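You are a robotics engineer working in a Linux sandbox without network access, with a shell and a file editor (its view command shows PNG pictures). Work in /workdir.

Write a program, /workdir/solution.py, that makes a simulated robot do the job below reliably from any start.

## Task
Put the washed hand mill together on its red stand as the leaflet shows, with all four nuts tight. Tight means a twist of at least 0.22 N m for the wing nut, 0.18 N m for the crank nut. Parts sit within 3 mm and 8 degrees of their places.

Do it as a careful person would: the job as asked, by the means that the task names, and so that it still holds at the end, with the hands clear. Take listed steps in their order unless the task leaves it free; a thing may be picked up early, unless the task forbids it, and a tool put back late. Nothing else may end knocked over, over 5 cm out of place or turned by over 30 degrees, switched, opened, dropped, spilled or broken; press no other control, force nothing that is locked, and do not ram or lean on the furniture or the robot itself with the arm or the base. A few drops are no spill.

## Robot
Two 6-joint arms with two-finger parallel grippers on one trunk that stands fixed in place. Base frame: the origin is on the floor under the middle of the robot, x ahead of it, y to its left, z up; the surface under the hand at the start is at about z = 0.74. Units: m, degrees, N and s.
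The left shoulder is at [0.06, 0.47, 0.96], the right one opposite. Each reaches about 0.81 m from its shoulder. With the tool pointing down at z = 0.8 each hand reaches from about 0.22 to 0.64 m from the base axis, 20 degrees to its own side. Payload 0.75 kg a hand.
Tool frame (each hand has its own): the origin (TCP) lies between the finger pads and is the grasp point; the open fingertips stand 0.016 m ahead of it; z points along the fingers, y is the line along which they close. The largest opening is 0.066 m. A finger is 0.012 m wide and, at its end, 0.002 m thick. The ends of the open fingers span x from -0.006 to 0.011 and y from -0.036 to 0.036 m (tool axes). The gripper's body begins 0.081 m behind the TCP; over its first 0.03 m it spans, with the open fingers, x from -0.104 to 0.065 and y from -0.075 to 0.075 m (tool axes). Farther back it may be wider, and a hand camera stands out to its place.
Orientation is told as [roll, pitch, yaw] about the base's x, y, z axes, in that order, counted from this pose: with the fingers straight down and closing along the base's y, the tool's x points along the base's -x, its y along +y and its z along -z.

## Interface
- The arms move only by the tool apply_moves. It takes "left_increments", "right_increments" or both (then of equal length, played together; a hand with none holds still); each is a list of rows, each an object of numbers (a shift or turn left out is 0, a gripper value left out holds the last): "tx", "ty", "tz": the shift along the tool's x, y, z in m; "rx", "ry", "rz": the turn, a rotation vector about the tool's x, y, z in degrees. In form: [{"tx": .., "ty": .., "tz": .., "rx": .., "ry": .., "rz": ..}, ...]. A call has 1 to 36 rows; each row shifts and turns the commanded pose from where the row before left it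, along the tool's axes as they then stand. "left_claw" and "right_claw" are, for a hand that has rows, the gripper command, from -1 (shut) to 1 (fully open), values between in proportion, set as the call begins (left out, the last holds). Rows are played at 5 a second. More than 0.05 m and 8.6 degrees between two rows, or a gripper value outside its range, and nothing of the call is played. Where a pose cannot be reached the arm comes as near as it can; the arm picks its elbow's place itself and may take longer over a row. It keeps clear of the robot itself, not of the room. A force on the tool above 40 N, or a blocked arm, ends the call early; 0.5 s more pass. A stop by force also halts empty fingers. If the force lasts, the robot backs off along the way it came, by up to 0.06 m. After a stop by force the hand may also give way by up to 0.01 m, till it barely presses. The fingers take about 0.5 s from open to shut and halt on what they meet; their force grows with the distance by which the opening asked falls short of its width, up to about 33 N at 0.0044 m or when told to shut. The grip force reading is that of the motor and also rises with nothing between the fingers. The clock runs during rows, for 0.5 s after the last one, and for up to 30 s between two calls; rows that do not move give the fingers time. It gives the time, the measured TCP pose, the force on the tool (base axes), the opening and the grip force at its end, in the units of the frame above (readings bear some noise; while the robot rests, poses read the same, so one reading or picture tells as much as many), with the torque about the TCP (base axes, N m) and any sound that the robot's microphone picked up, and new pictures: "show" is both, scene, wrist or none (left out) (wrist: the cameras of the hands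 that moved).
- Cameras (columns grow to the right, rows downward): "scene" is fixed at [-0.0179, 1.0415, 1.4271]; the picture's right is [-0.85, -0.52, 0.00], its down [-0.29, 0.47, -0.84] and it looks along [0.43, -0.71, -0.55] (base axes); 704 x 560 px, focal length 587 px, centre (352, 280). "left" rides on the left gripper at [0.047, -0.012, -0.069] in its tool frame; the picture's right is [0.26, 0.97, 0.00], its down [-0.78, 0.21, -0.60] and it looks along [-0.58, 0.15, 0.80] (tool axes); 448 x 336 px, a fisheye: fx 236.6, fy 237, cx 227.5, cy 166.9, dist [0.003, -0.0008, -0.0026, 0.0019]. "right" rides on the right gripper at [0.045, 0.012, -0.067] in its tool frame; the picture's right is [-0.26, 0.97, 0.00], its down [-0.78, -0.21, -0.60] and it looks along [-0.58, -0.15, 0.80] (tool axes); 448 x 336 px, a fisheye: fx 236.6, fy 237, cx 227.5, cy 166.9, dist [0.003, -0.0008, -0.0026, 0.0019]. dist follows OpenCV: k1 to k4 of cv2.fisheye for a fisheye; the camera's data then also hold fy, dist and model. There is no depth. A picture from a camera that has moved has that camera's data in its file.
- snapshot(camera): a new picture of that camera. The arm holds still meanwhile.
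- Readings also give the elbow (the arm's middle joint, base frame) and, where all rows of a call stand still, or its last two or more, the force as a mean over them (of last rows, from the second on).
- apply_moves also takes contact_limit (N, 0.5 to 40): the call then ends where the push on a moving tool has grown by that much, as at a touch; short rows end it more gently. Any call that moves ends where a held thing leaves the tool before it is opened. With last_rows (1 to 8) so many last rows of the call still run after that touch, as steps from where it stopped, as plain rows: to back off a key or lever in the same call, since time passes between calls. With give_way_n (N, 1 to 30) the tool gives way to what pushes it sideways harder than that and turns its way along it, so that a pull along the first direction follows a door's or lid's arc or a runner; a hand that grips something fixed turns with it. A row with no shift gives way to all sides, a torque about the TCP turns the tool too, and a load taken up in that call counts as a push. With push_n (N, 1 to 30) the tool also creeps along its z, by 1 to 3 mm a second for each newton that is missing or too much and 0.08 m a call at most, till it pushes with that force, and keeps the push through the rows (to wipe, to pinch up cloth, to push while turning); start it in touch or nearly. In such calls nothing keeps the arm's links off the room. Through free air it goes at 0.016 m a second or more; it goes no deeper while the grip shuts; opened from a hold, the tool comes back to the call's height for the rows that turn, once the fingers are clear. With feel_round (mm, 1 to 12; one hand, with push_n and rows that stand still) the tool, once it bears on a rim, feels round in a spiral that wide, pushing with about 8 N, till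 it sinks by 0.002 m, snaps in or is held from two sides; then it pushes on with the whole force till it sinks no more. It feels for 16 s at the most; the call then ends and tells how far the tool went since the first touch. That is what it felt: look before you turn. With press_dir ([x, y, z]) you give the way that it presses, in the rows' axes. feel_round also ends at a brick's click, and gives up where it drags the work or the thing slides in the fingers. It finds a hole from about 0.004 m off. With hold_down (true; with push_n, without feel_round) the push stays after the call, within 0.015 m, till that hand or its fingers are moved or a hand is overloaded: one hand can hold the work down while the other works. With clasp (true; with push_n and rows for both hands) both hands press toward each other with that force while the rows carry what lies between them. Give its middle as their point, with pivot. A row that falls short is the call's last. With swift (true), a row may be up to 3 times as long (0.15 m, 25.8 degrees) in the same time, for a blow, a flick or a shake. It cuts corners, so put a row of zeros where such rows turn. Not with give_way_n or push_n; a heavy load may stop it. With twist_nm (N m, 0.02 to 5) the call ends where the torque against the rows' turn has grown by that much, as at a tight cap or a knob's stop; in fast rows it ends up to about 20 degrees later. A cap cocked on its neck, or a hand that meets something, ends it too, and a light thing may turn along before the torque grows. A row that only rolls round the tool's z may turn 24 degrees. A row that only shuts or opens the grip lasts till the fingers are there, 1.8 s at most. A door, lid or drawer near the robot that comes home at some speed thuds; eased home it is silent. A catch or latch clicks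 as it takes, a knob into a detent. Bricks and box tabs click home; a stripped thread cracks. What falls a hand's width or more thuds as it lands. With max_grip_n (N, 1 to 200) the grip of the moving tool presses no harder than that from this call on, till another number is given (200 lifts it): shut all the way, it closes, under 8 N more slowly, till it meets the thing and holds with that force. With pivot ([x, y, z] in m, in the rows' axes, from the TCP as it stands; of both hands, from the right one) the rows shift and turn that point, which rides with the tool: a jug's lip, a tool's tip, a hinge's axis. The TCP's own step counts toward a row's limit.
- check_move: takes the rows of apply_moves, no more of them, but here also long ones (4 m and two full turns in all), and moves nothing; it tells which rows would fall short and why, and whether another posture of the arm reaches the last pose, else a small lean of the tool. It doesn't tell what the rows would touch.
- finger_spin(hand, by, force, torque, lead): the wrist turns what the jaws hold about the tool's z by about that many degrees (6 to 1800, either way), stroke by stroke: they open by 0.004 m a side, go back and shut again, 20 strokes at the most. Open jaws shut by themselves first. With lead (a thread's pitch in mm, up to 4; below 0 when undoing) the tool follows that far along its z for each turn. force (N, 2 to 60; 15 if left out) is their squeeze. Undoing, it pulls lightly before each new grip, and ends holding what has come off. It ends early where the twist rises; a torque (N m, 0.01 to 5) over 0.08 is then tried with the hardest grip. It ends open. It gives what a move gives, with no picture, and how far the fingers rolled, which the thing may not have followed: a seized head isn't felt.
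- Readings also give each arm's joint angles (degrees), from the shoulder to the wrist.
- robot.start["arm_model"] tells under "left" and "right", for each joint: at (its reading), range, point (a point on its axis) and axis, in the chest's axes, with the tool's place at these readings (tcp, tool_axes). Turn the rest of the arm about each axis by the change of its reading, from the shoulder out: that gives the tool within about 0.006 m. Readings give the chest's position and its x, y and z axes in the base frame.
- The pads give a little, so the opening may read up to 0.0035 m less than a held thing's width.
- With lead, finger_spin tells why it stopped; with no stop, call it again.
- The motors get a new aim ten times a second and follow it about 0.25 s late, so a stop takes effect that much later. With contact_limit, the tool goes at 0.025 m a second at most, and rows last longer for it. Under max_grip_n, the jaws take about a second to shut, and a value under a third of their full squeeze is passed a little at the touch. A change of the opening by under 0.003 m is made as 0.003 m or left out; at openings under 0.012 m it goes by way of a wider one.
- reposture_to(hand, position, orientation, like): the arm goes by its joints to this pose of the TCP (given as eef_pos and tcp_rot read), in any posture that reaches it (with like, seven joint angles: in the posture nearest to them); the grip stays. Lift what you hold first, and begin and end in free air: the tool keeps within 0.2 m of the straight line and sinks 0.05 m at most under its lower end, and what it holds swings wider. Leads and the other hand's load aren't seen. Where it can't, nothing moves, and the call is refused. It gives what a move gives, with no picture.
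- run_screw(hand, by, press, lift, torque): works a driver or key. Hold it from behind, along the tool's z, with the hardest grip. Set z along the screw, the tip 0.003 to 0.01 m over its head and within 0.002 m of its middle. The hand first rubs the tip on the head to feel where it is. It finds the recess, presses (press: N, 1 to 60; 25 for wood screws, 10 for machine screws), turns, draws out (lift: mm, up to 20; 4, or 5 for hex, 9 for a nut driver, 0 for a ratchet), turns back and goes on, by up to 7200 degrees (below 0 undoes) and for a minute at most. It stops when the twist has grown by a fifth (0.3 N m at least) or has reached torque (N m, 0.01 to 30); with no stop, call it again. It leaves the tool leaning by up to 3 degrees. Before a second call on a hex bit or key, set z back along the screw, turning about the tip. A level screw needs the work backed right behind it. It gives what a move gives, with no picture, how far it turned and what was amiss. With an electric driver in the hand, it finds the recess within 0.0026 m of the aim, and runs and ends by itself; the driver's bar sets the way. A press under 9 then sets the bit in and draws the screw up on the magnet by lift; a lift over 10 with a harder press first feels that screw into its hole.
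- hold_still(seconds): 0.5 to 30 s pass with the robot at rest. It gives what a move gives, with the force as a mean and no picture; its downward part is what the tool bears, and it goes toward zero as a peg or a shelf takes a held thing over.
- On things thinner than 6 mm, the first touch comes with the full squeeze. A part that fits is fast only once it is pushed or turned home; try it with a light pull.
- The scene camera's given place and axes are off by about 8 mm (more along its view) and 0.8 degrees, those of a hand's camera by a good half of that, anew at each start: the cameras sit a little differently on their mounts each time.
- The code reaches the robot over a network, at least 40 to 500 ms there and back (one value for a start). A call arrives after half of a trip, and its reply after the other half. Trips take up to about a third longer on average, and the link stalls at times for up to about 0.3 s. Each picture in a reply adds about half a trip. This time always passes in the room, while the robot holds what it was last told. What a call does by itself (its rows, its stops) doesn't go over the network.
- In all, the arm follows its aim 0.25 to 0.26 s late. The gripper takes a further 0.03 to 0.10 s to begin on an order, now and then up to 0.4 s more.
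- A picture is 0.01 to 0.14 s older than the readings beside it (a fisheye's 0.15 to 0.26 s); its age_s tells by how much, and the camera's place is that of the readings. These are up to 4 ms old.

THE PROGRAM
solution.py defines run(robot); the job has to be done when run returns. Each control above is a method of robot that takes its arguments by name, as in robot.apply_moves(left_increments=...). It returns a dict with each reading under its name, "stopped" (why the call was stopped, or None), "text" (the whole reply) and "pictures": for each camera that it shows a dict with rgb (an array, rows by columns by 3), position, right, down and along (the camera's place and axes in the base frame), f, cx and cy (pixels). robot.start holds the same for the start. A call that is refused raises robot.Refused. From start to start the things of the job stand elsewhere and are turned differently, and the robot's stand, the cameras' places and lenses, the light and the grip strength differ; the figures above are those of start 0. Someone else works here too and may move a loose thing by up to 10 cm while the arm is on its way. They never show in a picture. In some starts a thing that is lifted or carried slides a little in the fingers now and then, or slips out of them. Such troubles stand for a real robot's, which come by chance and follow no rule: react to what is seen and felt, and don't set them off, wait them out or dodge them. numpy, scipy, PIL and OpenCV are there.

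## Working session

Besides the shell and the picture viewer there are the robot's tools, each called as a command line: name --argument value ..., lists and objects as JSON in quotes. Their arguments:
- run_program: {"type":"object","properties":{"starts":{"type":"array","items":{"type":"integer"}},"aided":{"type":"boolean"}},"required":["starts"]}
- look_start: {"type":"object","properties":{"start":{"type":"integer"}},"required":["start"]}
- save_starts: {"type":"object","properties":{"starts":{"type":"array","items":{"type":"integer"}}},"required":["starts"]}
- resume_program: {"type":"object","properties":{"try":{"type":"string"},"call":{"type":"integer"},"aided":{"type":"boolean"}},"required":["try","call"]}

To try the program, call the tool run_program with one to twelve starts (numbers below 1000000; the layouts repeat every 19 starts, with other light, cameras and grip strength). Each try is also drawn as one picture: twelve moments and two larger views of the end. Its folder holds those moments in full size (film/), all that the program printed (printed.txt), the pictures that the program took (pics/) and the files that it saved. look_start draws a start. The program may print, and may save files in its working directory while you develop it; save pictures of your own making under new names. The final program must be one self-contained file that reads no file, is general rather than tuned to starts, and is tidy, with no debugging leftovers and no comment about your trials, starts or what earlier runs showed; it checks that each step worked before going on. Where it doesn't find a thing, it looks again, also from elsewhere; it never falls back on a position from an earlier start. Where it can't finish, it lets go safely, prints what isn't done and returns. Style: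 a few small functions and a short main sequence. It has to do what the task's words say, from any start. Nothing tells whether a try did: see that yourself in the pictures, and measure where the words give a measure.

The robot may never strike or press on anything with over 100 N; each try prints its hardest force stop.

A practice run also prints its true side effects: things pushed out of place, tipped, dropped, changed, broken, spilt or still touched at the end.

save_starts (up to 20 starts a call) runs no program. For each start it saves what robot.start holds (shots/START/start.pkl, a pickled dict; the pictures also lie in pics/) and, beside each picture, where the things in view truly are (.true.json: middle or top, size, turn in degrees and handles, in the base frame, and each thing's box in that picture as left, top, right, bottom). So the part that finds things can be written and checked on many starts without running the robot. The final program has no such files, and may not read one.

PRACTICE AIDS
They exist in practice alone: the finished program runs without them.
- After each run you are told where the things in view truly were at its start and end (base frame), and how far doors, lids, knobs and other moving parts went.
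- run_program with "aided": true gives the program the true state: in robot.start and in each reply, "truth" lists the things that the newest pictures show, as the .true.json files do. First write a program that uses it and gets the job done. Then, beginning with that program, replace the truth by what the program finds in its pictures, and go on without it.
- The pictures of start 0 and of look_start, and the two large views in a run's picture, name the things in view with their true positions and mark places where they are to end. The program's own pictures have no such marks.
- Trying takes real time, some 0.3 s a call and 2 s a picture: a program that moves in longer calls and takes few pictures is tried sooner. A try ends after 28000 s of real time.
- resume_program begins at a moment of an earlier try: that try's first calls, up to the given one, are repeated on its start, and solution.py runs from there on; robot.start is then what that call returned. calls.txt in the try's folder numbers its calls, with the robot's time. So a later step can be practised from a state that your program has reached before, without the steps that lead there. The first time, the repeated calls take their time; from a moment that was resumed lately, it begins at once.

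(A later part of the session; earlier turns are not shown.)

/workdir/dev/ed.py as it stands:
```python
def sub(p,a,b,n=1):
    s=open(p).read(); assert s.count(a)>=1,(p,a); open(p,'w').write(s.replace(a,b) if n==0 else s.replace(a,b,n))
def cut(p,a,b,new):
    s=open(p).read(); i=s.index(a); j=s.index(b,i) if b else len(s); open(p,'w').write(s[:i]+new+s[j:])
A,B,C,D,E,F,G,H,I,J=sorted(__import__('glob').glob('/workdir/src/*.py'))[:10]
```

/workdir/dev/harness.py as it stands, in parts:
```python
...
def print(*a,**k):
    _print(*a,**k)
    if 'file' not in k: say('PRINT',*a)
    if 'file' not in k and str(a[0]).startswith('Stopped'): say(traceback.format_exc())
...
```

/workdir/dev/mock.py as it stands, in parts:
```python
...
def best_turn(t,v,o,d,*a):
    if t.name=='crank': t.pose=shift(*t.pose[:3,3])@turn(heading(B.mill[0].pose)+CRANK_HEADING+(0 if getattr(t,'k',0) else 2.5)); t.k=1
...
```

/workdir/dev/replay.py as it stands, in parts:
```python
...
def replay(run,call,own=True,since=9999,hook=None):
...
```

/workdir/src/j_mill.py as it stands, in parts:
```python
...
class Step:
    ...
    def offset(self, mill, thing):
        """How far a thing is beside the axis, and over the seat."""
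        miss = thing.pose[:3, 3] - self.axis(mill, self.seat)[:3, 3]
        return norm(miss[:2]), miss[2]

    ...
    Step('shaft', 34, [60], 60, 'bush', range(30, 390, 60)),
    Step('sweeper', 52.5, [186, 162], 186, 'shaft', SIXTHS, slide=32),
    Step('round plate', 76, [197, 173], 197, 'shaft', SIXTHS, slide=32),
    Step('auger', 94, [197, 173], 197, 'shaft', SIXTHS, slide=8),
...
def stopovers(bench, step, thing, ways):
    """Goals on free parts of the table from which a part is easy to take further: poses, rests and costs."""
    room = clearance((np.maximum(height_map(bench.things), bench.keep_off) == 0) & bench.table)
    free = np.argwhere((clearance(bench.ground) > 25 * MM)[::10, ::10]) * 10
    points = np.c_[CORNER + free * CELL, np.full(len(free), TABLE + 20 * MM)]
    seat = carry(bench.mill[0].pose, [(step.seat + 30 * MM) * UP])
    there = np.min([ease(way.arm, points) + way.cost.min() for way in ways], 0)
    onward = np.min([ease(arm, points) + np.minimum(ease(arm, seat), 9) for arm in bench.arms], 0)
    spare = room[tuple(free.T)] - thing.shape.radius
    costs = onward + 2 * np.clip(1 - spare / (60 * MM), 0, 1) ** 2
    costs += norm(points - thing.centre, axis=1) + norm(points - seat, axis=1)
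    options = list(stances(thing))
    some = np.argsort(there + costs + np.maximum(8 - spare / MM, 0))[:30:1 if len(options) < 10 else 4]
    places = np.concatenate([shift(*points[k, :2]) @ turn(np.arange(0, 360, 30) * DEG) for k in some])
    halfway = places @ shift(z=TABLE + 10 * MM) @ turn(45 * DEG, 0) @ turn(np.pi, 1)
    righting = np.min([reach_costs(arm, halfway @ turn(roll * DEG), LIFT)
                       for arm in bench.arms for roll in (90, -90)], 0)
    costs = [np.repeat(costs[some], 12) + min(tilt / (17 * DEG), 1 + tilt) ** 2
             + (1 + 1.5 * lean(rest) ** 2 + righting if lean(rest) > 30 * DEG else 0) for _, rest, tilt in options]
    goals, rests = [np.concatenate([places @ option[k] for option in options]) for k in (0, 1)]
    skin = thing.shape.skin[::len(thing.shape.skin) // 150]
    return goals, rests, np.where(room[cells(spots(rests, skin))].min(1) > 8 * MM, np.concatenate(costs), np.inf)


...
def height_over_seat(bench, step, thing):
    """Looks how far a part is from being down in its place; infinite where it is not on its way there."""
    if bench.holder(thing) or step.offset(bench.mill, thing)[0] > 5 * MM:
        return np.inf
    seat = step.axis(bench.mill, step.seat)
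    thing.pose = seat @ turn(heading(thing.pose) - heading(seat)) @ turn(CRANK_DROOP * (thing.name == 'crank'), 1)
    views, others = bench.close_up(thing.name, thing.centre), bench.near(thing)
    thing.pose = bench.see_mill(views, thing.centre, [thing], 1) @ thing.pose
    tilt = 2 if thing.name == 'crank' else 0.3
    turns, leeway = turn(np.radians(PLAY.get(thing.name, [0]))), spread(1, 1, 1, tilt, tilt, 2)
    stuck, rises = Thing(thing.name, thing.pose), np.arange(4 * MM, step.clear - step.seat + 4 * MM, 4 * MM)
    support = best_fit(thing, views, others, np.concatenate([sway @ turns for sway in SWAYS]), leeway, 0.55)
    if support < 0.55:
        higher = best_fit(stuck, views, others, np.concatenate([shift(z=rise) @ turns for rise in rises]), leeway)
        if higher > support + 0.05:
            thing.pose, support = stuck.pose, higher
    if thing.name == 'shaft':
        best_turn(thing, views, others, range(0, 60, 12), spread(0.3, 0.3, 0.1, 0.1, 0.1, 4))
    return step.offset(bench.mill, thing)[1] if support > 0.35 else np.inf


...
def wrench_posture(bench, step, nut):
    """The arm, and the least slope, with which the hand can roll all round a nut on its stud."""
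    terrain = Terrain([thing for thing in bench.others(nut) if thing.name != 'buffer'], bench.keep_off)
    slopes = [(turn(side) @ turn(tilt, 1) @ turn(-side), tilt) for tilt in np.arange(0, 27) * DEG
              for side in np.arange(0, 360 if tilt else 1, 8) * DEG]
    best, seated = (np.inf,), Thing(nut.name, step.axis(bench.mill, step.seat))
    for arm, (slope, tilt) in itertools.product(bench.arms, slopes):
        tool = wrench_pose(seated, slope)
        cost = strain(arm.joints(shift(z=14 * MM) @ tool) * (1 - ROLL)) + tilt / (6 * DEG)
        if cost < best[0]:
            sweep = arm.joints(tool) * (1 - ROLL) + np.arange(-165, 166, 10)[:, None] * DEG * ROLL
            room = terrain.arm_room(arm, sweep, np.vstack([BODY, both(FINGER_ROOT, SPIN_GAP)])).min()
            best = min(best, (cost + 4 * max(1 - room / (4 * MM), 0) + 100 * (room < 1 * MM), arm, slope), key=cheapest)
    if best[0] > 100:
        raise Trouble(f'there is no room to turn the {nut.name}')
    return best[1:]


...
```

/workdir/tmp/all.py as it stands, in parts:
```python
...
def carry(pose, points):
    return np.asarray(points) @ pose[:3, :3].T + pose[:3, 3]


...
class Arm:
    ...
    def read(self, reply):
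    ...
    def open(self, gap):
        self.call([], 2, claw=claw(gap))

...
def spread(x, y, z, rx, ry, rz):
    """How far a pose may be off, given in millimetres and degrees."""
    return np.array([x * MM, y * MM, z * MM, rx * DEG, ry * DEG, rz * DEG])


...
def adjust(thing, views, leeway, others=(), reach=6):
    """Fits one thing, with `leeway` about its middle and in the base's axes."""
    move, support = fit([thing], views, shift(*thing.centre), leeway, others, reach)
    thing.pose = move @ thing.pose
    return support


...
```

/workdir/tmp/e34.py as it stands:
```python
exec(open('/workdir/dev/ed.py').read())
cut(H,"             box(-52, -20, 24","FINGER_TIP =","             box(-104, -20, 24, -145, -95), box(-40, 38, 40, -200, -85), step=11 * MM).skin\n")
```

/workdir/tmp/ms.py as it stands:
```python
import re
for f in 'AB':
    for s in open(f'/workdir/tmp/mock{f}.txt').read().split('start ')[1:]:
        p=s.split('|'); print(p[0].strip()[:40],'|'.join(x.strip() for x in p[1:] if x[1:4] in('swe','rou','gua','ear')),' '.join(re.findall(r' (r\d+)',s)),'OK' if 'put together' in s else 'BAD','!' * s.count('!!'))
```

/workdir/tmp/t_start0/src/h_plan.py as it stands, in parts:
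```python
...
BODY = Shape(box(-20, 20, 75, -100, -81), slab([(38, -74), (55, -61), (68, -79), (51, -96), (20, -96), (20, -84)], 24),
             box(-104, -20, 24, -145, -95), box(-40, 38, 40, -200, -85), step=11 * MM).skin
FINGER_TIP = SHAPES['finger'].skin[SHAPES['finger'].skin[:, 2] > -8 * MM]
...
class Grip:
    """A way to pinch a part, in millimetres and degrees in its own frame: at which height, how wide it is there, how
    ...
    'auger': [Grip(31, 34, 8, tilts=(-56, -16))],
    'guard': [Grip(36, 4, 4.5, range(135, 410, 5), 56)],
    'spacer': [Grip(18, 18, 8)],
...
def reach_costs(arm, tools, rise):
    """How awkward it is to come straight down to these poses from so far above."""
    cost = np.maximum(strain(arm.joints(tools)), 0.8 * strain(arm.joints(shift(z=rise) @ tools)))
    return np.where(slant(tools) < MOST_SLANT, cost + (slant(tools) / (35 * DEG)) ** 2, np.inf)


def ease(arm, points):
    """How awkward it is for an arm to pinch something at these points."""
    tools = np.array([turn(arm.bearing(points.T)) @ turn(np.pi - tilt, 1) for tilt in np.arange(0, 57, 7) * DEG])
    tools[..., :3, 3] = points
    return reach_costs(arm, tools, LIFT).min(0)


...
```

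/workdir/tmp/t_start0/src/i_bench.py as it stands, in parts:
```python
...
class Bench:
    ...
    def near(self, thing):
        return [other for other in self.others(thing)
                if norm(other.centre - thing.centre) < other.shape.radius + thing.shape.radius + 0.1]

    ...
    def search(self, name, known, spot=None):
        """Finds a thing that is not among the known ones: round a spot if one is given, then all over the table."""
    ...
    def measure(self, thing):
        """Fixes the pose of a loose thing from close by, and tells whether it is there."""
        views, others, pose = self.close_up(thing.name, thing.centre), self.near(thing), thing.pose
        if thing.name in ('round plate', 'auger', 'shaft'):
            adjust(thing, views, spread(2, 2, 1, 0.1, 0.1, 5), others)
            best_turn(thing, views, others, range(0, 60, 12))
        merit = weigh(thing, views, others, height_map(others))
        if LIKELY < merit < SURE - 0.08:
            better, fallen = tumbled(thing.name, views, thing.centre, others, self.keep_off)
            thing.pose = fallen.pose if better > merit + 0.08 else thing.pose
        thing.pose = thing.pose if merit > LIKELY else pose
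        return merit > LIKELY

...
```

```bash
cd /workdir && cat tmp/r8.py; cat dev/rec.py; cat dev/harness.py; cat dev/trace.py; ls -t tmp/*.py | head -12
```

```text
exec(open('dev/replay.py').read())
def hook(g,r,b):
    def rep(tag,t,arm):
        T=[x for x in arm.reply['truth'] if 'guard' in x['name']]
        if t.name=='guard' and T: print(tag,'%.1f'%(g['wrap'](np.radians(T[0]['yaw']+90)-g['heading'](t.pose))*57.3),'' if tag!='end' else 'true %s t%s'%(T[0]['yaw']+90,T[0]['tilt']),end=' ')
    sl=g['Bench'].see_load; mr=g['make_ready']; h=g['height_over_seat']
    def SL(b,a,*x): v=sl(b,a,*x); rep('load',a.load,a); return v
    def MR(b,s,t):
        p=mr(b,s,t); rep('meas',t,p.arm); print('side %.0f stand %.1f'%(np.arctan2(p.hold[1,3],p.hold[0,3])*57.3,g['heading'](b.mill[0].pose)*57.3),end=' '); return p
    def H(b,s,t):
        x=h(b,s,t)
        if x<1: rep('end',t,b.arms[1]); print('h %.1f'%(x*1e3)); raise Stop
        return x
    g['Bench'].see_load=SL; g['make_ready']=MR; g['height_over_seat']=H
for d in sorted(glob.glob('runs/030*')):
    m=re.search(r'\[(\d+)\] == install guard',open(d+'/say.txt').read())
    if m: print(d[-3:],end=' '); replay(d[5:],int(m[1])+70,since=int(m[1]),hook=hook)
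# development helpers: loads the modules, logs replies, watchdog
sys_=__import__("sys"); sys_.path.insert(0,"/workdir/dev")
import glob,pickle,signal,time,sys,os
def load_src(g,upto='z'):
    for f in sorted(glob.glob('/workdir/src/*.py')):
        if os.path.basename(f)[0]<=upto: exec(compile(open(f).read(),f,'exec'),g)
def watchdog(sec):
    def _dog(*a): signal.alarm(200); raise RuntimeError('watchdog')
    signal.signal(signal.SIGALRM,_dog); signal.alarm(sec)
class Rec:
    def __init__(s,robot,name='log.pkl'):
        s.robot=robot; s.start=robot.start; s.Refused=robot.Refused; s.f=open(name,'wb'); s.n=0; s.note(('start',{},robot.start)); s.truth=robot.start.get('truth')
    def note(s,x):
        if s.f.tell()>35e6: s.part=s.__dict__.get('part',0)+1; s.f=open('log.pkl%02d'%s.part,'wb')
        pickle.dump(x,s.f); s.f.flush()
    def __getattr__(s,n):
        def f(**k):
            if s.n>=s.__dict__.get('most',9999): raise RuntimeError('too many calls')
            r=getattr(s.robot,n)(**k); s.n+=1; s.note((n,k,dict(r))); s.last=r
            return r
        return f
def readlog(path):
    out=[]
    for name in sorted(glob.glob(path+'*')):
        f=open(name,'rb')
        try:
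            while True: out.append(pickle.load(f))
        except EOFError: pass
    return out
class Fake:
    def __init__(s,start): s.start=start; s.Refused=ValueError
def rowvec(w): return np.array([w.get(a,0) for a in('tx','ty','tz')]+[w.get(a,0)*DEG for a in('rx','ry','rz')])
def survey_of(path):
    L=readlog(path); rb=Fake(L[0][2]); arms={s:Arm(rb,s) for s in('left','right')}; views=[]
    for k,e in enumerate(L):
        if e[0]=='view': a=arms[e[1]]; a.read(L[k-1][2]); v=View(a); v.truth=L[k-1][2].get('truth'); views.append(v)
    return arms,views
def rundir(n): return glob.glob(f'/workdir/runs/00[89]_start{n}')[0]
def cal_of(n):
    arms,views=survey_of(rundir(n)+'/log.pkl'); E=pickle.load(open(rundir(n)+'/err.pkl','rb'))
    for s,a in arms.items(): a.error=E[s]; a.wood=wood_colour([v for v in views if v.arm is a])
    for v in views: v.pose=v.arm.camera(v.q,v.arm.error)
    return arms,views
from util import sheet,save,plots
NAMES={'flanged bush':'bush','mill shaft':'shaft','meal sweeper':'sweeper','round grinding plate':'round plate','feed auger':'auger','guard ring':'guard','three-eared grinding plate':'eared plate','brass spacer':'spacer','rubber buffer':'buffer','mill hopper':'hopper','mill crank':'crank','wing nut':'wing nut'}
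def truth_of(views):
    T={}
    for v in views:
        for t in v.truth or []:
            n=NAMES.get(t['name'],t['name'])
            if not any(k[0]==n and norm(np.subtract(k[1],t['centre']))<0.004 for k in T): T[(n,tuple(t['centre']))]=t
    return [(k[0],np.array(k[1]),t) for k,t in T.items()]
def draw(v,things,size=300,others=(),c=None,rad=None,dot=14):
    c=things[0].centre if c is None else c; rad=rad or things[0].shape.radius*1.25; u=v.project(c); s=size/(2*rad/norm(c-v.eye)*237)
    M=np.array([[s,0,size/2-u[0]*s],[0,s,size/2-u[1]*s]]); im=cv2.warpAffine(v.rgb,M,(size,size),flags=cv2.INTER_CUBIC)
    for k,t in enumerate(things):
        P=visible_edges([t],v,[o for o in [*things,*others] if o is not t])[0]
        for x in (v.project(P)-u)*s+size/2: cv2.circle(im,(int(x[0]*16),int(x[1]*16)),dot,[(0,255,255),(255,0,255),(0,255,0)][k%3],-1,cv2.LINE_AA,4)
    return im
def label(im,t): cv2.putText(im,str(t),(3,13),0,0.45,(0,0,0),3,cv2.LINE_AA); cv2.putText(im,str(t),(3,13),0,0.45,(255,255,255),1,cv2.LINE_AA); return im
exec(open('/workdir/dev/rec.py').read()); load_src(globals())
np.set_printoptions(precision=2,suppress=True,linewidth=200,formatter={'float':lambda x:'%.1f'%x})
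import re,traceback,inspect,shutil,resource
START=int(re.search(r'start(\d+)',os.getcwd()).group(1)) if 'start' in os.getcwd() else 0
ROBOT=None; SHOTS=[]; BENCH=None
def six(v): return np.r_[v[:3]/MM,v[3:]/DEG]
LOG=open('say.txt','w'); shutil.copytree('/workdir/src','src',dirs_exist_ok=True)
def say(*a): print(f'[{ROBOT.n if ROBOT else 0}]',*['%.3g'%x if isinstance(x,float) else x for x in a],flush=True,file=LOG)
exec(open('/workdir/dev/trace.py').read())
def checkpoint(b,tag):
    st=dict(tag=tag,things=[(t.name,t.pose) for t in b.things],mill=[b.things.index(t) for t in b.mill],keep_off=b.keep_off,ground=b.ground,table=b.table,
      arms=[dict(error=a.error,doubt=a.doubt,order=a.order,mount=a.mount,wood=a.wood) for a in b.arms])
    pickle.dump(st,open(f'ck_{ROBOT.n}.pkl','wb'))
def restore(robot,ck):
    st=pickle.load(open(ck,'rb')); robot.n=int(re.search(r'ck_(\d+)',ck).group(1)); s0=pickle.load(open('/workdir/shots/0/start.pkl','rb'))
    robot.start={**robot.start,'pictures':s0['pictures']}; b=Bench(robot); b.things=[Thing(*t) for t in st['things']]; b.mill=[b.things[i] for i in st['mill']]; b.keep_off=st['keep_off']; b.ground=st['ground']; b.table=st.get('table',b.ground)
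    for a,d in zip(b.arms,st['arms']): a.__dict__.update(d)
    return b
def flush_shots():
    if SHOTS: cv2.imwrite(f'shots_{SHOTS[0][0]:04d}.jpg',sheet([s for _,s in SHOTS],6)[...,::-1]); SHOTS.clear()
def shot(im,text):
    SHOTS.append((ROBOT.n if ROBOT else 0,label(im,f'{ROBOT.n if ROBOT else 0} {text}')))
    if len(SHOTS)>=24: flush_shots()
def true_of(arm,thing):
    T=[t for t in arm.reply.get('truth') or [] if NAMES.get(t['name'],t['name'])==thing.name or thing.name in t['name'] and thing.name not in NAMES.values()]
    if not T: return ''
    S=thing.skin; c=(S.min(0)+S.max(0))/2; t=min(T,key=lambda t:norm(c-t['centre']))
    return 'true-est %s tilt %s z %.0f'%((t['centre']-c)/MM,t.get('tilt'),(t['centre'][2]-TABLE)/MM)
_fit=fit; VERBOSE=[True]
def fit(things,views,frame,leeway,others=(),reach=6):
    move,s=_fit(things,views,frame,leeway,others,reach); f=sys._getframe(1); who=[]
    while f and len(who)<6: who.append(f.f_code.co_name); f=f.f_back
    if VERBOSE[0] and not {'best_fit','find','tumbled'}&set(who) and who[0]!='see_load' and not(who[1]=='weigh' and reach==6):
        tag=who[2] if who[1]=='weigh' else who[1] if who[0]=='adjust' else who[0]
        say('   fit',tag,things[-1].name,len(views),'sup %.2f'%s,six(between(frame,move@frame)))
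        T=[Thing(t.name,move@t.pose) for t in things]
        if tag!='see_mill':
            for v in views[:2]: shot(draw(v,T,240,others,rad=min(max(T[0].shape.radius*1.3,0.022),0.09),dot=11),f'{tag} {s:.2f}')
    if who[0] in('see_load','best_fit'): LAST.append(s)
    return move,s
LAST=[]
def _pre(b,arm,*a): LAST.clear(); arm.before=arm.hold; arm.g0=arm.grasp
def _post(v,b,arm,*a):
    P=inv(arm.grip.pinch); say('   load',arm.load.name,'sup %.2f/%.2f%s'%(LAST[0],max(LAST),'' if arm.g0 is arm.grasp else ' SLID'),six(between(inv(P),inv(arm.hold)@arm.before@inv(P))),'gap %.1f'%(arm.gap/MM),true_of(arm,arm.load))
    shot(draw(v,[arm.load],240,b.near(arm.load),rad=min(max(arm.load.shape.radius*1.3,0.028),0.09),dot=11),f'load {max(LAST):.2f}')
wrap_fn(Bench,'see_load',_pre,_post)
_peek=Bench.peek
def peek(b,*a): b.seen=_peek(b,*a); return b.seen
Bench.peek=peek
def _seated(r,b,s,t):
    if not LAST: return
    say('seated' if r<3.5*MM else 'HEIGHT','%.1f'%(r/MM),t.name,np.array(s.offset(b.mill,t))/MM,'sup %.2f'%max(LAST),true_of(b.seen[-1].arm,t) if b.seen else 'no views')
    for v in b.seen: shot(draw(v,[t],240,b.near(t),rad=min(max(t.shape.radius*1.3,0.028),0.09),dot=11),f'height {r/MM:.1f}')
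wrap_fn(None,'height_over_seat',lambda *a:LAST.clear(),_seated)
wrap_fn(None,'best_turn',lambda *a:LAST.clear(),lambda r,t,v,o,*a:sys._getframe(2).f_code.co_name in('meet_nut','point_crank') and v and (say('   turn',t.name,'sup %.2f'%max(LAST),'yaw %.0f'%(heading(t.pose)/DEG)),shot(draw(v[0],[t],240,o,dot=11),'turn %.2f'%max(LAST))))
_glide=Arm.glide
def glide(self,pose,*a,**k):
    h=self.tool(); _glide(self,pose,*a,**k); T=self.tool(); tip=lambda P:carry(P,TIP*UP)
    if VERBOSE[0]: say('   glide',sys._getframe(1).f_code.co_name,(tip(pose)-tip(h))/MM,'miss',(tip(T)-tip(pose))/MM,'%.1fdeg'%(norm(between(T,pose)[3:])/DEG),'F',np.array(self.reply[self.side+'_force']))
Arm.glide=glide
wrap_fn(None,'look_down',lambda *a:say('peck'))
wrap_fn(None,'install',lambda b,s:checkpoint(b,s.name))
wrap_fn(None,'point_crank',lambda b,s:(checkpoint(b,'point'),say('== point')),lambda r,b,s:say('crank heading %.1f'%(wrap(heading(named(b.mill,'crank').pose)-heading(b.mill[0].pose))/DEG)))
wrap_fn(None,'tighten',lambda b,s,n:checkpoint(b,'tighten'))
wrap_fn(None,'calibrate',None,lambda r,*a:say('cal %.2f'%r))
wrap_fn(Bench,'explore',None,lambda r,b:(say('found',len(b.things),'of 21'),[say('   thing',t.name,where(t)) for t in b.things]))
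wrap_fn(Bench,'search',lambda b,n,k,spot=None:say('search',n,spot),lambda t,*a:say('found',t.name,where(t)))
wrap_fn(Bench,'recover',lambda b:say('recover',[a.load and a.load.name for a in b.arms]))
wrap_fn(Arm,'shut',None,lambda r,a,g:say('   shut %.1f of %.1f'%(a.gap/MM,g.width/MM),r))
wrap_fn(Arm,'twist',None,lambda r,a:say('twist %.2f'%r,'j5 %.0f'%(a.q[5]/DEG),np.array(a.reply[a.side+'_force'])))
wrap_fn(None,'meet_nut',None,lambda r,b,a,s,n,*x:say('nut %.1f'%((n.pose[2,3]-b.mill[0].pose[2,3])/MM),'j5 %.0f'%(a.q[5]/DEG),'gap %.1f'%(a.gap/MM)))
wrap_fn(Arm,'roll',None,lambda v,a,angle,*x,**k:[say('   truth',t['name'],np.array(t['centre'])/MM,t.get('yaw'),t.get('tilt')) for t in a.reply.get('truth') or [] if ('crank' in t['name'] or 'nut' in t['name']) and t['centre'][2]>0.83] if 'show' in k else say('   roll %.0f'%(angle/DEG),'j5 %.0f'%(a.q[5]/DEG),'gap %.1f'%(a.gap/MM),'F',np.array(a.reply[a.side+'_force']),'M %.2f'%a.reply[a.side+'_moment'][2]))
_print=print
def print(*a,**k):
    _print(*a,**k)
    if 'file' not in k: say('PRINT',*a)
    if 'file' not in k and str(a[0]).startswith('Stopped'): say(traceback.format_exc())
def guarded(f,dog=6500,calls=1500):
    def run(robot):
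        global ROBOT; watchdog(dog); ROBOT=Rec(robot); ROBOT.most=calls; t0=time.time()
        try: f(ROBOT)
        except Exception: say(traceback.format_exc()); print('FAILED',traceback.format_exc().splitlines()[-1])
        finally: flush_shots(); say('end rss',resource.getrusage(resource.RUSAGE_SELF).ru_maxrss//1024,'wall %.0f cpu %.0f'%(time.time()-t0,time.process_time()))
    return run
# tracing by monkeypatch; needs say()
import functools
def wrap_fn(owner,name,before=None,after=None):
    g=globals(); f=g[name] if owner is None else getattr(owner,name)
    @functools.wraps(f)
    def w(*a,**k):
        if before: before(*a,**k)
        try: r=f(*a,**k)
        except (Trouble,Missing) as e:
            if not getattr(e,'told',0): e.told=1; say('!!',name,type(e).__name__,e)
            raise
        if after: after(r,*a,**k)
        return r
    if owner is None: g[name]=w
    else: setattr(owner,name,w)
def where(t): return '(%.0f,%.0f,%.0f l%.0f)'%(*((t.centre-TABLE*UP)/MM),lean(t.pose)/DEG)
def plan_text(p,t):
    if not np.isfinite(p.cost): return 'inf'
    return '%s%.1f g%d t%.0f/%.0f'%(p.arm.side[0].upper(),p.cost,all_grips(t.name).index(p.grip),slant(t.pose@p.hold)/DEG,slant(p.goal@p.hold)/DEG)
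wrap_fn(None,'install',lambda b,s:say('== install',s.name,s.post if s.post is not None else ''))
wrap_fn(None,'ferry',lambda b,t,p,r:say('ferry',t.name,where(t),plan_text(p,t),'->',where(Thing(t.name,r))))
wrap_fn(None,'make_ready',None,lambda p,b,s,t:say('ready',t.name,where(t),plan_text(p,t),'slide %.0f'%((p.goal[2,3]-s.axis(b.mill,s.seat)[2,3])/MM)))
wrap_fn(None,'wrench_posture',None,lambda r,*a:say('wrench',r[0].side,'tilt %.0f'%(lean(r[1])/DEG)))
for n in('put_on','enter','tighten','meet_nut','point_crank','height_over_seat','route'): wrap_fn(None,n)
for n in('take','set_down','locate','search','withdraw'): wrap_fn(Bench,n)
for n in('glide','call'): wrap_fn(Arm,n)
wrap_fn(None,'turning_range',None,lambda r,*a:say('range %.0f'%((r[0]-r[-1])/DEG)))
tmp/r8.py
tmp/b2.py
tmp/b1.py
tmp/e34.py
tmp/v9.py
tmp/ms.py
tmp/e33.py
tmp/all.py
tmp/e32.py
tmp/e31.py
tmp/s4.py
tmp/e30.py
```

```bash
cd /workdir && cat dev/replay.py; cp -r src tmp/src_030; grep -h "seated.*buffer\|HEIGHT.*buffer" runs/03[0]*/say.txt | awk '{print $(NF-9),$(NF-8),$(NF-7)}' | head -3; grep -ho "\(seated\|HEIGHT\) [-0-9.inf]* [a-z ]* \[.*\] sup [0-9.]*" runs/0{29,30}*/say.txt | sed 's/\[.*\]//' | python3 -c "
import sys,collections,numpy as np
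D=collections.defaultdict(list)
for l in sys.stdin:
    p=l.split(); D[(p[0],' '.join(p[2:-2]))].append((float(p[1]),float(p[-1])))
for k,v in sorted(D.items()):
    v=np.array(v); print(k,len(v),'h',v[:,0].min(),v[:,0].max(),'sup',np.sort(v[:,1])[:4],np.median(v[:,1]))
"
```

```text
# replay(run,call): reruns a logged try with its own sources up to a call; returns globals, bench, frames' locals, log
import sys,glob,os,re,pickle,numpy as np
sys.path.insert(0,'/workdir/dev')
REC=open('/workdir/dev/rec.py').read()
class Stop(BaseException): pass
def replay(run,call,own=True,since=9999,hook=None):
    d=f'/workdir/runs/{run}'; g={}; exec(REC,g)
    for f in sorted(glob.glob((d if own else '/workdir')+'/src/*.py')): exec(compile(open(f).read(),f,'exec'),g)
    L=g['readlog'](d+'/log.pkl'); cks=sorted(int(re.findall(r'ck_(\d+)',f)[0]) for f in glob.glob(d+'/ck_*.pkl'))
    first=int(re.match(r'\[(\d+)',open(d+'/say.txt').readline()).group(1)); base=0 if 'cal' in open(d+'/say.txt').readline() else first
    ck=max(c for c in cks if c<=min(call,max(since,cks[0])) and pickle.load(open(f'{d}/ck_{c}.pkl','rb'))['tag']!='tighten')
    st=pickle.load(open(f'{d}/ck_{ck}.pkl','rb'))
    class R:
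        Refused=ZeroDivisionError; n=ck
        start={**L[ck-base][2],'pictures':pickle.load(open('/workdir/shots/0/start.pkl','rb'))['pictures']}
        def apply_moves(s,**k):
            if s.n>=call: s.pending=k; raise Stop
            s.n+=1; e=L[s.n-base]
            if [len(v) for kk,v in k.items() if 'incr' in kk]!=[len(v) for kk,v in e[1].items() if 'incr' in kk]: print('DIVERGED at',s.n)
            return e[2]
    r=R(); b=g['Bench'](r); b.things=[g['Thing'](*t) for t in st['things']]; b.mill=[b.things[i] for i in st['mill']]; b.keep_off=st['keep_off']; b.ground=st['ground']; b.table=st.get('table')
    for a,x in zip(b.arms,st['arms']): a.__dict__.update(x)
    if hook: hook(g,r,b)
    frames={}; g['print']=lambda *a,**k:None
    try:
        if call>ck:
            steps=g['STEPS'][len(b.mill)-1:]
            if st['tag']=='point': g['point_crank'](b,g['STEPS'][-1])
            for k,s in enumerate(steps):
                if k and s.name=='sweeper': g['fetch_ahead'](b,steps[k:])
                g['install'](b,s)
    except Stop:
        tb=sys.exc_info()[2]
        while tb: frames[tb.tb_frame.f_code.co_name]=tb.tb_frame.f_locals; tb=tb.tb_next
    del g['print']
    return g,b,frames,[None]*base+L
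np.set_printoptions(precision=1,suppress=True,linewidth=200)
sup 0.71 true-est
sup 0.66 true-est
sup 0.60 true-est
('HEIGHT', 'crank nut') 20 h 6.1 inf sup [0.2  0.22 0.29 0.61] 0.67
('HEIGHT', 'eared plate') 1 h 23.3 23.3 sup [0.39] 0.39
('HEIGHT', 'sweeper') 2 h inf inf sup [0.25 0.27] 0.26
('HEIGHT', 'wing nut') 68 h 4.4 inf sup [0.29 0.56 0.57 0.57] 0.67
('seated', 'auger') 22 h -0.4 2.1 sup [0.47 0.55 0.57 0.58] 0.63
('seated', 'buffer') 63 h -0.7 3.5 sup [0.57 0.58 0.59 0.59] 0.66
('seated', 'bush') 24 h -0.5 1.1 sup [0.66 0.67 0.67 0.69] 0.765
('seated', 'crank') 18 h -0.0 2.7 sup [0.58 0.58 0.59 0.59] 0.62
('seated', 'crank nut') 17 h 0.2 2.1 sup [0.64 0.65 0.65 0.67] 0.7
('seated', 'eared plate') 21 h 0.0 2.3 sup [0.56 0.57 0.59 0.6 ] 0.62
('seated', 'guard') 22 h 0.2 3.3 sup [0.63 0.75 0.75 0.76] 0.79
('seated', 'hopper') 18 h -0.2 1.1 sup [0.65 0.68 0.69 0.69] 0.7
('seated', 'round plate') 22 h -0.1 1.4 sup [0.63 0.65 0.65 0.65] 0.695
('seated', 'shaft') 24 h -0.6 0.9 sup [0.54 0.55 0.56 0.56] 0.605
('seated', 'spacer') 63 h -0.6 1.7 sup [0.54 0.57 0.59 0.59] 0.67
('seated', 'sweeper') 22 h -0.9 1.5 sup [0.56 0.57 0.58 0.58] 0.635
('seated', 'wing nut') 67 h -0.6 2.2 sup [0.55 0.6  0.6  0.6 ] 0.67
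```

```bash
cd /workdir && grep "seated" runs/0{29,30}*/say.txt | awk '$3>1.6' | sed 's/runs.//;s/.say.txt//' | cut -c1-150
```

```text
029_start174:[384] seated 1.8 buffer [0.2 1.8] sup 0.66 true-est [0.9 0.5 -1.0] tilt 0 z 97
029_start174:[757] seated 2.1 wing nut [0.5 2.1] sup 0.73 true-est [0.7 142.8 -1.2] tilt 0 z 113
029_start176:[332] seated 1.7 spacer [0.3 1.7] sup 0.57 true-est [-3.6 0.9 -1.3] tilt 0 z 73
029_start176:[902] seated 2.5 crank [1.7 2.5] sup 0.60 true-est [-3.4 -0.4 5.0] tilt 6 z 198
029_start176:[1466] seated 2.1 crank nut [8.7 2.1] sup 0.71 
029_start179:[553] seated 1.7 wing nut [0.6 1.7] sup 0.72 true-est [-256.8 -38.3 -104.6] tilt 90 z 9
029_start184:[287] seated 1.7 spacer [0.6 1.7] sup 0.66 true-est [7.0 -4.9 -0.1] tilt 0 z 73
029_start186:[188] seated 2.6 guard [1.3 2.6] sup 0.75 true-est [-2.4 1.9 -0.2] tilt 2 z 66
029_start186:[380] seated 2.7 buffer [0.5 2.7] sup 0.66 true-est [-3.4 2.2 -1.0] tilt 1 z 99
029_start186:[563] seated 1.9 wing nut [0.5 1.9] sup 0.67 true-est [-2.8 2.0 -0.5] tilt 0 z 113
029_start186:[605] seated 2.1 wing nut [0.3 2.1] sup 0.65 true-est [119.5 -69.6 -1.5] tilt 0 z 113
030_start196:[213] seated 2.1 auger [1.3 2.1] sup 0.66 true-est [-3.3 -3.9 -1.4] tilt 0 z 114
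030_start196:[638] seated 1.8 wing nut [0.2 1.8] sup 0.69 true-est [-248.2 -105.2 -105.0] tilt 90 z 9
030_start197:[331] seated 1.9 buffer [0.8 1.9] sup 0.59 true-est [-7.2 2.8 -1.2] tilt 0 z 97
030_start201:[255] seated 3.3 guard [2.4 3.3] sup 0.63 true-est [-3.7 1.7 0.7] tilt 3 z 67
030_start201:[344] seated 2.3 eared plate [0.2 2.3] sup 0.63 true-est [-29.9 19.7 -0.1] tilt 1 z 97
030_start201:[391] seated 3.3 buffer [0.3 3.3] sup 0.65 true-est [1.0 1.9 -0.5] tilt 1 z 100
030_start201:[412] seated 3.5 buffer [0.5 3.5] sup 0.71 true-est [0.2 1.6 -0.8] tilt 1 z 100
030_start201:[589] seated 1.7 wing nut [0.3 1.7] sup 0.63 true-est [0.4 1.1 -0.3] tilt 0 z 114
030_start201:[736] seated 2.2 wing nut [0.2 2.2] sup 0.65 true-est [123.4 -69.1 -0.7] tilt 0 z 114
030_start205:[1031] seated 1.8 crank [1.4 1.8] sup 0.59 true-est [-2.9 2.6 5.1] tilt 6 z 198
030_start206:[239] seated 1.7 auger [1.9 1.7] sup 0.65 true-est [4.1 -0.9 -0.7] tilt 0 z 114
030_start208:[780] seated 1.7 wing nut [0.5 1.7] sup 0.74 true-est [-3.0 3.4 -1.4] tilt 0 z 113
030_start208:[998] seated 1.7 wing nut [0.1 1.7] sup 0.79 true-est [120.3 74.3 -0.9] tilt 0 z 113
030_start208:[1076] seated 2.7 crank [1.1 2.7] sup 0.63 true-est [-1.6 3.3 3.9] tilt 6 z 198
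030_start208:[1165] seated 2.1 crank nut [4.7 2.1] sup 0.76 
```

```bash
cd /workdir && cat > tmp/r9.py <<'E'
exec(open('dev/replay.py').read())
import time
def hook(g,r,b):
    wrap,heading=g['wrap'],g['heading']
    def true(arm):
        T=[x for x in arm.reply['truth'] if 'guard' in x['name']]
        return T[0]['yaw']+90 if T else np.nan
    def scan(tag,t,views):
        u=g['Thing'](t.name,t.pose); t0=time.time()
        s0=g['fit']([u],views,u.pose,g['spread'](1,1,.3,.1,.1,6),b.near(t),4)[1]
        s=g['best_turn'](u,views,b.near(t),range(0,360,6)); y=true(views[-1].arm)
        print(tag,'true %.0f err %.1f -> %.1f sup %.2f -> %.2f (%.0fs)'%(y,wrap(np.radians(y)-heading(t.pose))*57.3,wrap(np.radians(y)-heading(u.pose))*57.3,s0,s,time.time()-t0),end=' | ')
    cu=g['Bench'].close_up; me=g['Bench'].measure; h=g['height_over_seat']; mr=g['make_ready']
    def CU(b,*a): b.seen=cu(b,*a); return b.seen
    def ME(b,t):
        x=me(b,t)
        if x and t.name=='guard': scan('meas',t,b.seen)
        return x
    def MR(b,s,t):
        p=mr(b,s,t); print('side %.0f'%(np.arctan2(p.hold[1,3],p.hold[0,3])*57.3),end=' '); return p
    def H(b,s,t):
        x=h(b,s,t)
        if x<1: scan('end',t,b.seen); print('stand %.1f h %.1f'%(heading(b.mill[0].pose)*57.3,x*1e3)); raise Stop
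        return x
    g['Bench'].close_up=CU; g['Bench'].measure=ME; g['height_over_seat']=H; g['make_ready']=MR
for d in sorted(glob.glob('runs/'+sys.argv[1]+'*')):
    m=re.search(r'\[(\d+)\] == install guard',open(d+'/say.txt').read())
    if m: print(d[-3:],end=' '); replay(d[5:],int(m[1])+70,since=int(m[1]),hook=hook)
E
export OMP_NUM_THREADS=1; (python3 tmp/r9.py 029 > tmp/oA.txt 2>&1 &  python3 tmp/r9.py 030 > tmp/oB.txt 2>&1; wait); cat tmp/oA.txt tmp/oB.txt | cut -c1-260
```

```text
173 meas true 84 err 0.9 -> 0.9 sup 0.76 -> 0.76 (1s) | side 141 end true -2 err 1.0 -> 1.1 sup 0.79 -> 0.79 (1s) | stand -0.6 h 0.3
174 meas true 236 err -0.1 -> -0.1 sup 0.80 -> 0.80 (1s) | side 24 end true 1 err 0.3 -> 0.3 sup 0.82 -> 0.82 (1s) | stand 0.1 h 0.8
175 meas true 166 err 1.1 -> 1.1 sup 0.74 -> 0.74 (1s) | side 141 end true 0 err 0.6 -> 0.6 sup 0.79 -> 0.79 (1s) | stand -0.3 h 0.2
176 meas true 107 err -0.1 -> -0.1 sup 0.74 -> 0.74 (1s) | side 141 end true 1 err -0.2 -> -0.2 sup 0.79 -> 0.79 (1s) | stand -0.2 h 0.9
178 meas true 253 err -0.1 -> -0.1 sup 0.78 -> 0.78 (1s) | side -39 end true 2 err -0.5 -> -0.6 sup 0.77 -> 0.77 (1s) | stand -0.2 h 1.0
179 meas true 261 err -0.4 -> -0.4 sup 0.78 -> 0.78 (1s) | side 141 meas true 261 err -0.5 -> -0.4 sup 0.74 -> 0.74 (1s) | side 99 end true -3 err 0.5 -> 0.4 sup 0.77 -> 0.77 (1s) | stand 0.1 h 0.6
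181 meas true 259 err 0.3 -> 0.3 sup 0.78 -> 0.78 (1s) | side 141 end true -1 err 0.7 -> 0.7 sup 0.78 -> 0.78 (1s) | stand -0.2 h 0.2
184 meas true 176 err -0.7 -> -0.7 sup 0.76 -> 0.76 (1s) | side 141 end true 3 err -1.1 -> -1.1 sup 0.80 -> 0.80 (1s) | stand 0.6 h 0.9
186 meas true 264 err 0.2 -> 0.2 sup 0.79 -> 0.79 (1s) | side 21 end true 5 err 5.0 -> 0.2 sup 0.81 -> 0.81 (1s) | stand -0.4 h 2.6
188 meas true -35 err 0.1 -> 0.1 sup 0.79 -> 0.79 (1s) | side 21 end true 2 err -0.0 -> -0.0 sup 0.75 -> 0.75 (1s) | stand 0.2 h 0.4
189 meas true 116 err 0.4 -> 0.4 sup 0.76 -> 0.77 (1s) | side 99 end true -2 err 0.6 -> 0.7 sup 0.84 -> 0.84 (1s) | stand -0.2 h 0.2
190 meas true 132 err -1.2 -> -1.1 sup 0.76 -> 0.76 (1s) | side 141 end true 0 err -0.4 -> -0.4 sup 0.78 -> 0.78 (1s) | stand 0.3 h 0.2
191 meas true 180 err 0.1 -> 0.0 sup 0.79 -> 0.79 (1s) | side -21 end true -1 err -0.1 -> -0.1 sup 0.82 -> 0.82 (1s) | stand 0.4 h 0.3
194 meas true 166 err 0.8 -> 0.8 sup 0.78 -> 0.78 (1s) | side 141 end true 1 err 0.0 -> 0.0 sup 0.82 -> 0.82 (1s) | stand -0.3 h 0.2
196 meas true 196 err -0.4 -> -0.4 sup 0.79 -> 0.79 (1s) | side 141 end true 0 err -0.4 -> -0.4 sup 0.78 -> 0.78 (1s) | stand 0.2 h 0.4
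197 meas true 253 err -0.0 -> -0.0 sup 0.79 -> 0.79 (1s) | side 141 end true -2 err 0.3 -> 0.4 sup 0.79 -> 0.79 (1s) | stand -0.3 h 0.4
199 meas true -66 err 0.1 -> 0.1 sup 0.78 -> 0.78 (1s) | side 83 end true -1 err 0.3 -> 0.3 sup 0.80 -> 0.80 (1s) | stand -0.2 h 0.6
201 meas true 16 err -159.3 -> -0.8 sup 0.58 -> 0.77 (1s) | side -21 end true 196 err -165.1 -> -0.4 sup 0.63 -> 0.80 (1s) | stand 0.2 h 3.3
202 meas true 266 err 0.2 -> 0.2 sup 0.78 -> 0.78 (1s) | side 99 end true 0 err -0.0 -> -0.1 sup 0.78 -> 0.79 (1s) | stand 0.1 h 0.4
205 meas true 264 err 0.3 -> 0.3 sup 0.78 -> 0.78 (1s) | side 36 end true 4 err 6.1 -> 0.3 sup 0.75 -> 0.81 (1s) | stand -0.4 h 0.7
206 meas true -80 err -0.1 -> -0.0 sup 0.75 -> 0.76 (1s) | side 99 end true 0 err -0.2 -> -0.2 sup 0.81 -> 0.81 (1s) | stand -0.1 h 0.7
208 meas true 116 err 0.3 -> 0.2 sup 0.77 -> 0.77 (1s) | side 84 end true -1 err 0.4 -> 0.4 sup 0.83 -> 0.83 (1s) | stand -0.2 h 0.5
```

```bash
cd /workdir && cat > tmp/e35.py <<'E'
exec(open('/workdir/dev/ed.py').read())
sub(H,"""box(-104, -20, 24, -145, -95), box(-40, 38, 40, -200, -85), step=11 * MM).skin""",
"""box(-12, 12, 74, -100, -66), box(-104, -20, 24, -145, -95), box(-40, 38, 40, -200, -85), step=11 * MM).skin""")
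sub(H,"""    'guard': [Grip(36, 4, 4.5, range(135, 410, 5), 56)],""",
"""    'guard': [Grip(36, 4, 4.5, [*range(-20, 50, 5), *range(135, 205, 5)], 56),
              Grip(36, 4, 4.5, range(205, 340, 5), 56, cost=1.2)],""")
sub(H,'''def ease(arm, points):
    """How awkward it is for an arm to pinch something at these points."""''','''def ease(arm, points, reach=np.inf):
    """How awkward it is for an arm to pinch something at these points, which it bears only within a reach."""''')
sub(H,"""    return reach_costs(arm, tools, LIFT).min(0)
""","""    return reach_costs(arm, tools, LIFT).min(0) + 9 * (norm((points - arm.shoulder[:3, 3])[:, :2], axis=1) > reach)
""")
sub(J,"""    seat = carry(bench.mill[0].pose, [(step.seat + 30 * MM) * UP])
    there = np.min([ease(way.arm, points) + way.cost.min() for way in ways], 0)
    onward = np.min([ease(arm, points) + np.minimum(ease(arm, seat), 9) for arm in bench.arms], 0)""",
"""    seat, reach = carry(bench.mill[0].pose, [(step.seat + 30 * MM) * UP]), HEAVY_REACH if thing.name in HEAVY else 1
    there = np.min([ease(way.arm, points, reach) + way.cost.min() for way in ways], 0)
    onward = np.min([ease(arm, points, reach) + np.minimum(ease(arm, seat), 9) for arm in bench.arms], 0)""")
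sub(J,"186, 'shaft', SIXTHS, slide=32)","186, 'shaft', SIXTHS, slide=16)")
sub(J,"197, 'shaft', SIXTHS, slide=32)","197, 'shaft', SIXTHS, slide=20)")
sub(J,"""    if thing.name == 'shaft':
        best_turn(thing, views, others, range(0, 60, 12), spread(0.3, 0.3, 0.1, 0.1, 0.1, 4))
    return step.offset(bench.mill, thing)[1] if support > 0.35 else np.inf""",
"""    if thing.name in ('shaft', 'guard'):
        best_turn(thing, views, others, range(0, PERIODS[thing.name], 6), spread(0.3, 0.3, 0.1, 0.1, 0.1, 4))
    askew = thing.name == 'guard' and abs(wrap(heading(thing.pose) - heading(seat))) > 4.5 * DEG
    return step.offset(bench.mill, thing)[1] if support > 0.35 and not askew else np.inf""")
sub(I,"""('round plate', 'auger', 'shaft'):
            adjust(thing, views, spread(2, 2, 1, 0.1, 0.1, 5), others)
            best_turn(thing, views, others, range(0, 60, 12))""","""('round plate', 'auger', 'shaft', 'guard'):
            adjust(thing, views, spread(2, 2, 1, 0.1, 0.1, 5), others)
            best_turn(thing, views, others, range(0, PERIODS[thing.name], 6))""")
sub(J,"""            best = min(best, (cost + 4 * max(1 - room / (4 * MM), 0) + 100 * (room < 1 * MM), arm, slope), key=cheapest)""",
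"""            best = min(best, (cost + 6 * max(1 - room / (6 * MM), 0) + 100 * (room < 1 * MM), arm, slope), key=cheapest)""")
E
python3 tmp/e35.py; cp tmp/mockA.txt tmp/mockA0.txt; cp tmp/mockB.txt tmp/mockB0.txt; python3 tmp/ms.py; grep -o " w[rl][0-9]*\|^start [0-9]*" tmp/mockA.txt tmp/mockB.txt -h | tr -d '\n' | sed 's/start/\n/g'
export OMP_NUM_THREADS=1; (python3 dev/mock.py 0 1 2 3 4 5 6 7 8 > tmp/mockA.txt 2>&1 & python3 dev/mock.py 9 10 11 12 13 14 15 16 17 18 > tmp/mockB.txt 2>&1; wait); echo; python3 tmp/ms.py;  grep -o " w[rl][0-9]*\|^start [0-9]*" tmp/mockA.txt tmp/mockB.txt -h | tr -d '\n' | sed 's/start/\n/g'
```

```text
6: f(spa L6.1 g1) f(win L8.7 g2) swe L2.7 t32/32 d12|rou L1.8 t32/32 d0|gua L1.7 t16/16 d12|ear L1.2 t16/16 d0 r95 r310 r315 r310 OK 
7: swe L2.7 t32/32 d12|rou L1.9 t32/32 d0|gua L1.7 t16/16 d12|ear L1.2 t24/24 d0 r315 r320 r310 r310 OK 
8: swe L4.9 t24/24 d32|rou L1.8 t32/32 d0|gua L1.7 t16/16 d12|ear L1.3 t24/24 d0 r115 r320 r315 r310 OK 
0: swe L5.0 t48/48 d0|rou L1.8 t32/32 d0|gua L1.6 t16/16 d12|ear L1.2 t24/24 d0 r310 r320 r310 r310 OK 
1: swe L6.8 t44/44 d0|rou L2.1 t32/32 d0|gua L1.6 t16/16 d12|ear L1.2 t16/16 d0 r310 r315 r310 r310 OK 
2: swe f(swe R5.1 g0) L2.8 t32/32 d12|rou L1.9 t32/32 d0|gua L1.6 t16/16 d12|ear L1.3 t24/24 d0 r315 r310 r310 r305 OK 
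3: swe L2.9 t32/32 d12|rou L1.9 t32/32 d0|gua L1.7 t16/16 d12|ear L1.3 t24/24 d0 r315 r320 r315 r310 OK 
4: f(cra L4.8 g1) swe L2.7 t32/32 d12|rou L1.7 t32/32 d0|gua L1.6 t16/16 d12|ear L1.3 t24/24 d0 r110 r320 r315 r315 OK 
5: swe L2.7 t32/32 d12|rou L1.8 t32/32 d0|gua L1.6 t16/16 d12|ear L1.2 t16/16 d0 r140 r320 r315 r315 OK 
15: swe L2.7 t32/32 d12|rou L1.8 t32/32 d0|gua L1.7 t16/16 d12|ear L1.2 t24/24 d0 r90 r320 r310 r310 OK 
16: swe f(swe R5.9 g0) L2.9 t32/32 d12|rou L1.9 t32/32 d0|gua L1.6 t16/16 d12|ear L1.2 t24/24 d0 r310 r310 r315 r310 OK 
17: f(win L8.8 g2) swe L2.6 t32/32 d12|rou L1.8 t32/32 d0|gua L1.8 t16/16 d12|ear L1.2 t24/24 d0 r110 r310 r320 r310 OK 
18: swe L2.8 t32/32 d12|rou L1.8 t32/32 d0|gua L1.6 t16/16 d12|ear L1.3 t16/16 d0 r310 r310 r315 r310 OK 
9: swe R3.8 t40/40 d4|rou L1.8 t32/32 d0|gua L2.2 t24/24 d12|ear L1.7 t32/32 d0 r25 r60 r295 r135 OK 
10: swe L2.8 t32/32 d12|rou L1.9 t32/32 d0|gua L1.7 t16/16 d12|ear L1.3 t24/24 d0 r315 r320 r315 r310 OK 
11: swe L2.8 t32/32 d12|rou L1.8 t32/32 d0|gua L1.6 t16/16 d12|ear L1.2 t16/16 d0 r310 r315 r320 r310 OK 
12: swe f(swe R4.2 g0) L2.7 t32/32 d12|rou L1.8 t32/32 d0|gua L1.6 t16/16 d12|ear L1.3 t24/24 d0 r315 r315 r320 r310 OK 
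13: f(cra L2.0 g0) swe L2.6 t32/32 d12|rou L1.9 t32/32 d0|gua L1.6 t16/16 d12|ear L1.2 t24/24 d0 r310 r310 r315 r310 OK 
14: swe L4.3 t24/24 d32|rou L1.8 t32/32 d0|gua L1.6 t16/16 d12|ear L1.2 t16/16 d0 r165 r320 r315 r310 OK 

 6 wl3 wl0 wl0 wl0 wl0
 7 wl0 wl0 wl0 wl0 wl0
 8 wl0 wl0 wl0 wl0 wl0
 0 wl0 wl0 wl0 wl0 wl0
 1 wl0 wl0 wl0 wl0 wl0
 2 wl0 wl0 wl0 wl0 wl0
 3 wl0 wl0 wl0 wl0 wl0
 4 wl0 wl0 wl0 wl0 wl0
 5 wl0 wl0 wl0 wl0 wl0
 15 wl3 wl0 wl0 wl0 wl0
 16 wl0 wl0 wl0 wl0 wl0
 17 wl1 wl0 wl0 wl0 wl0
 18 wl0 wl0 wl0 wl0 wl0
 9 wr20 wl0 wr0 wr8 wr8
 10 wl0 wl0 wl0 wl0 wl0
 11 wl0 wl0 wl0 wl0 wl0
 12 wl0 wl0 wl0 wl0 wl0
 13 wl0 wl0 wl0 wl0 wl0
 14 wl0 wl0 wl0 wl0 wl0
Still running in the background as job /tmp/bash_jobs.1000/c8db4c01bbe8 (pid 6575).
```

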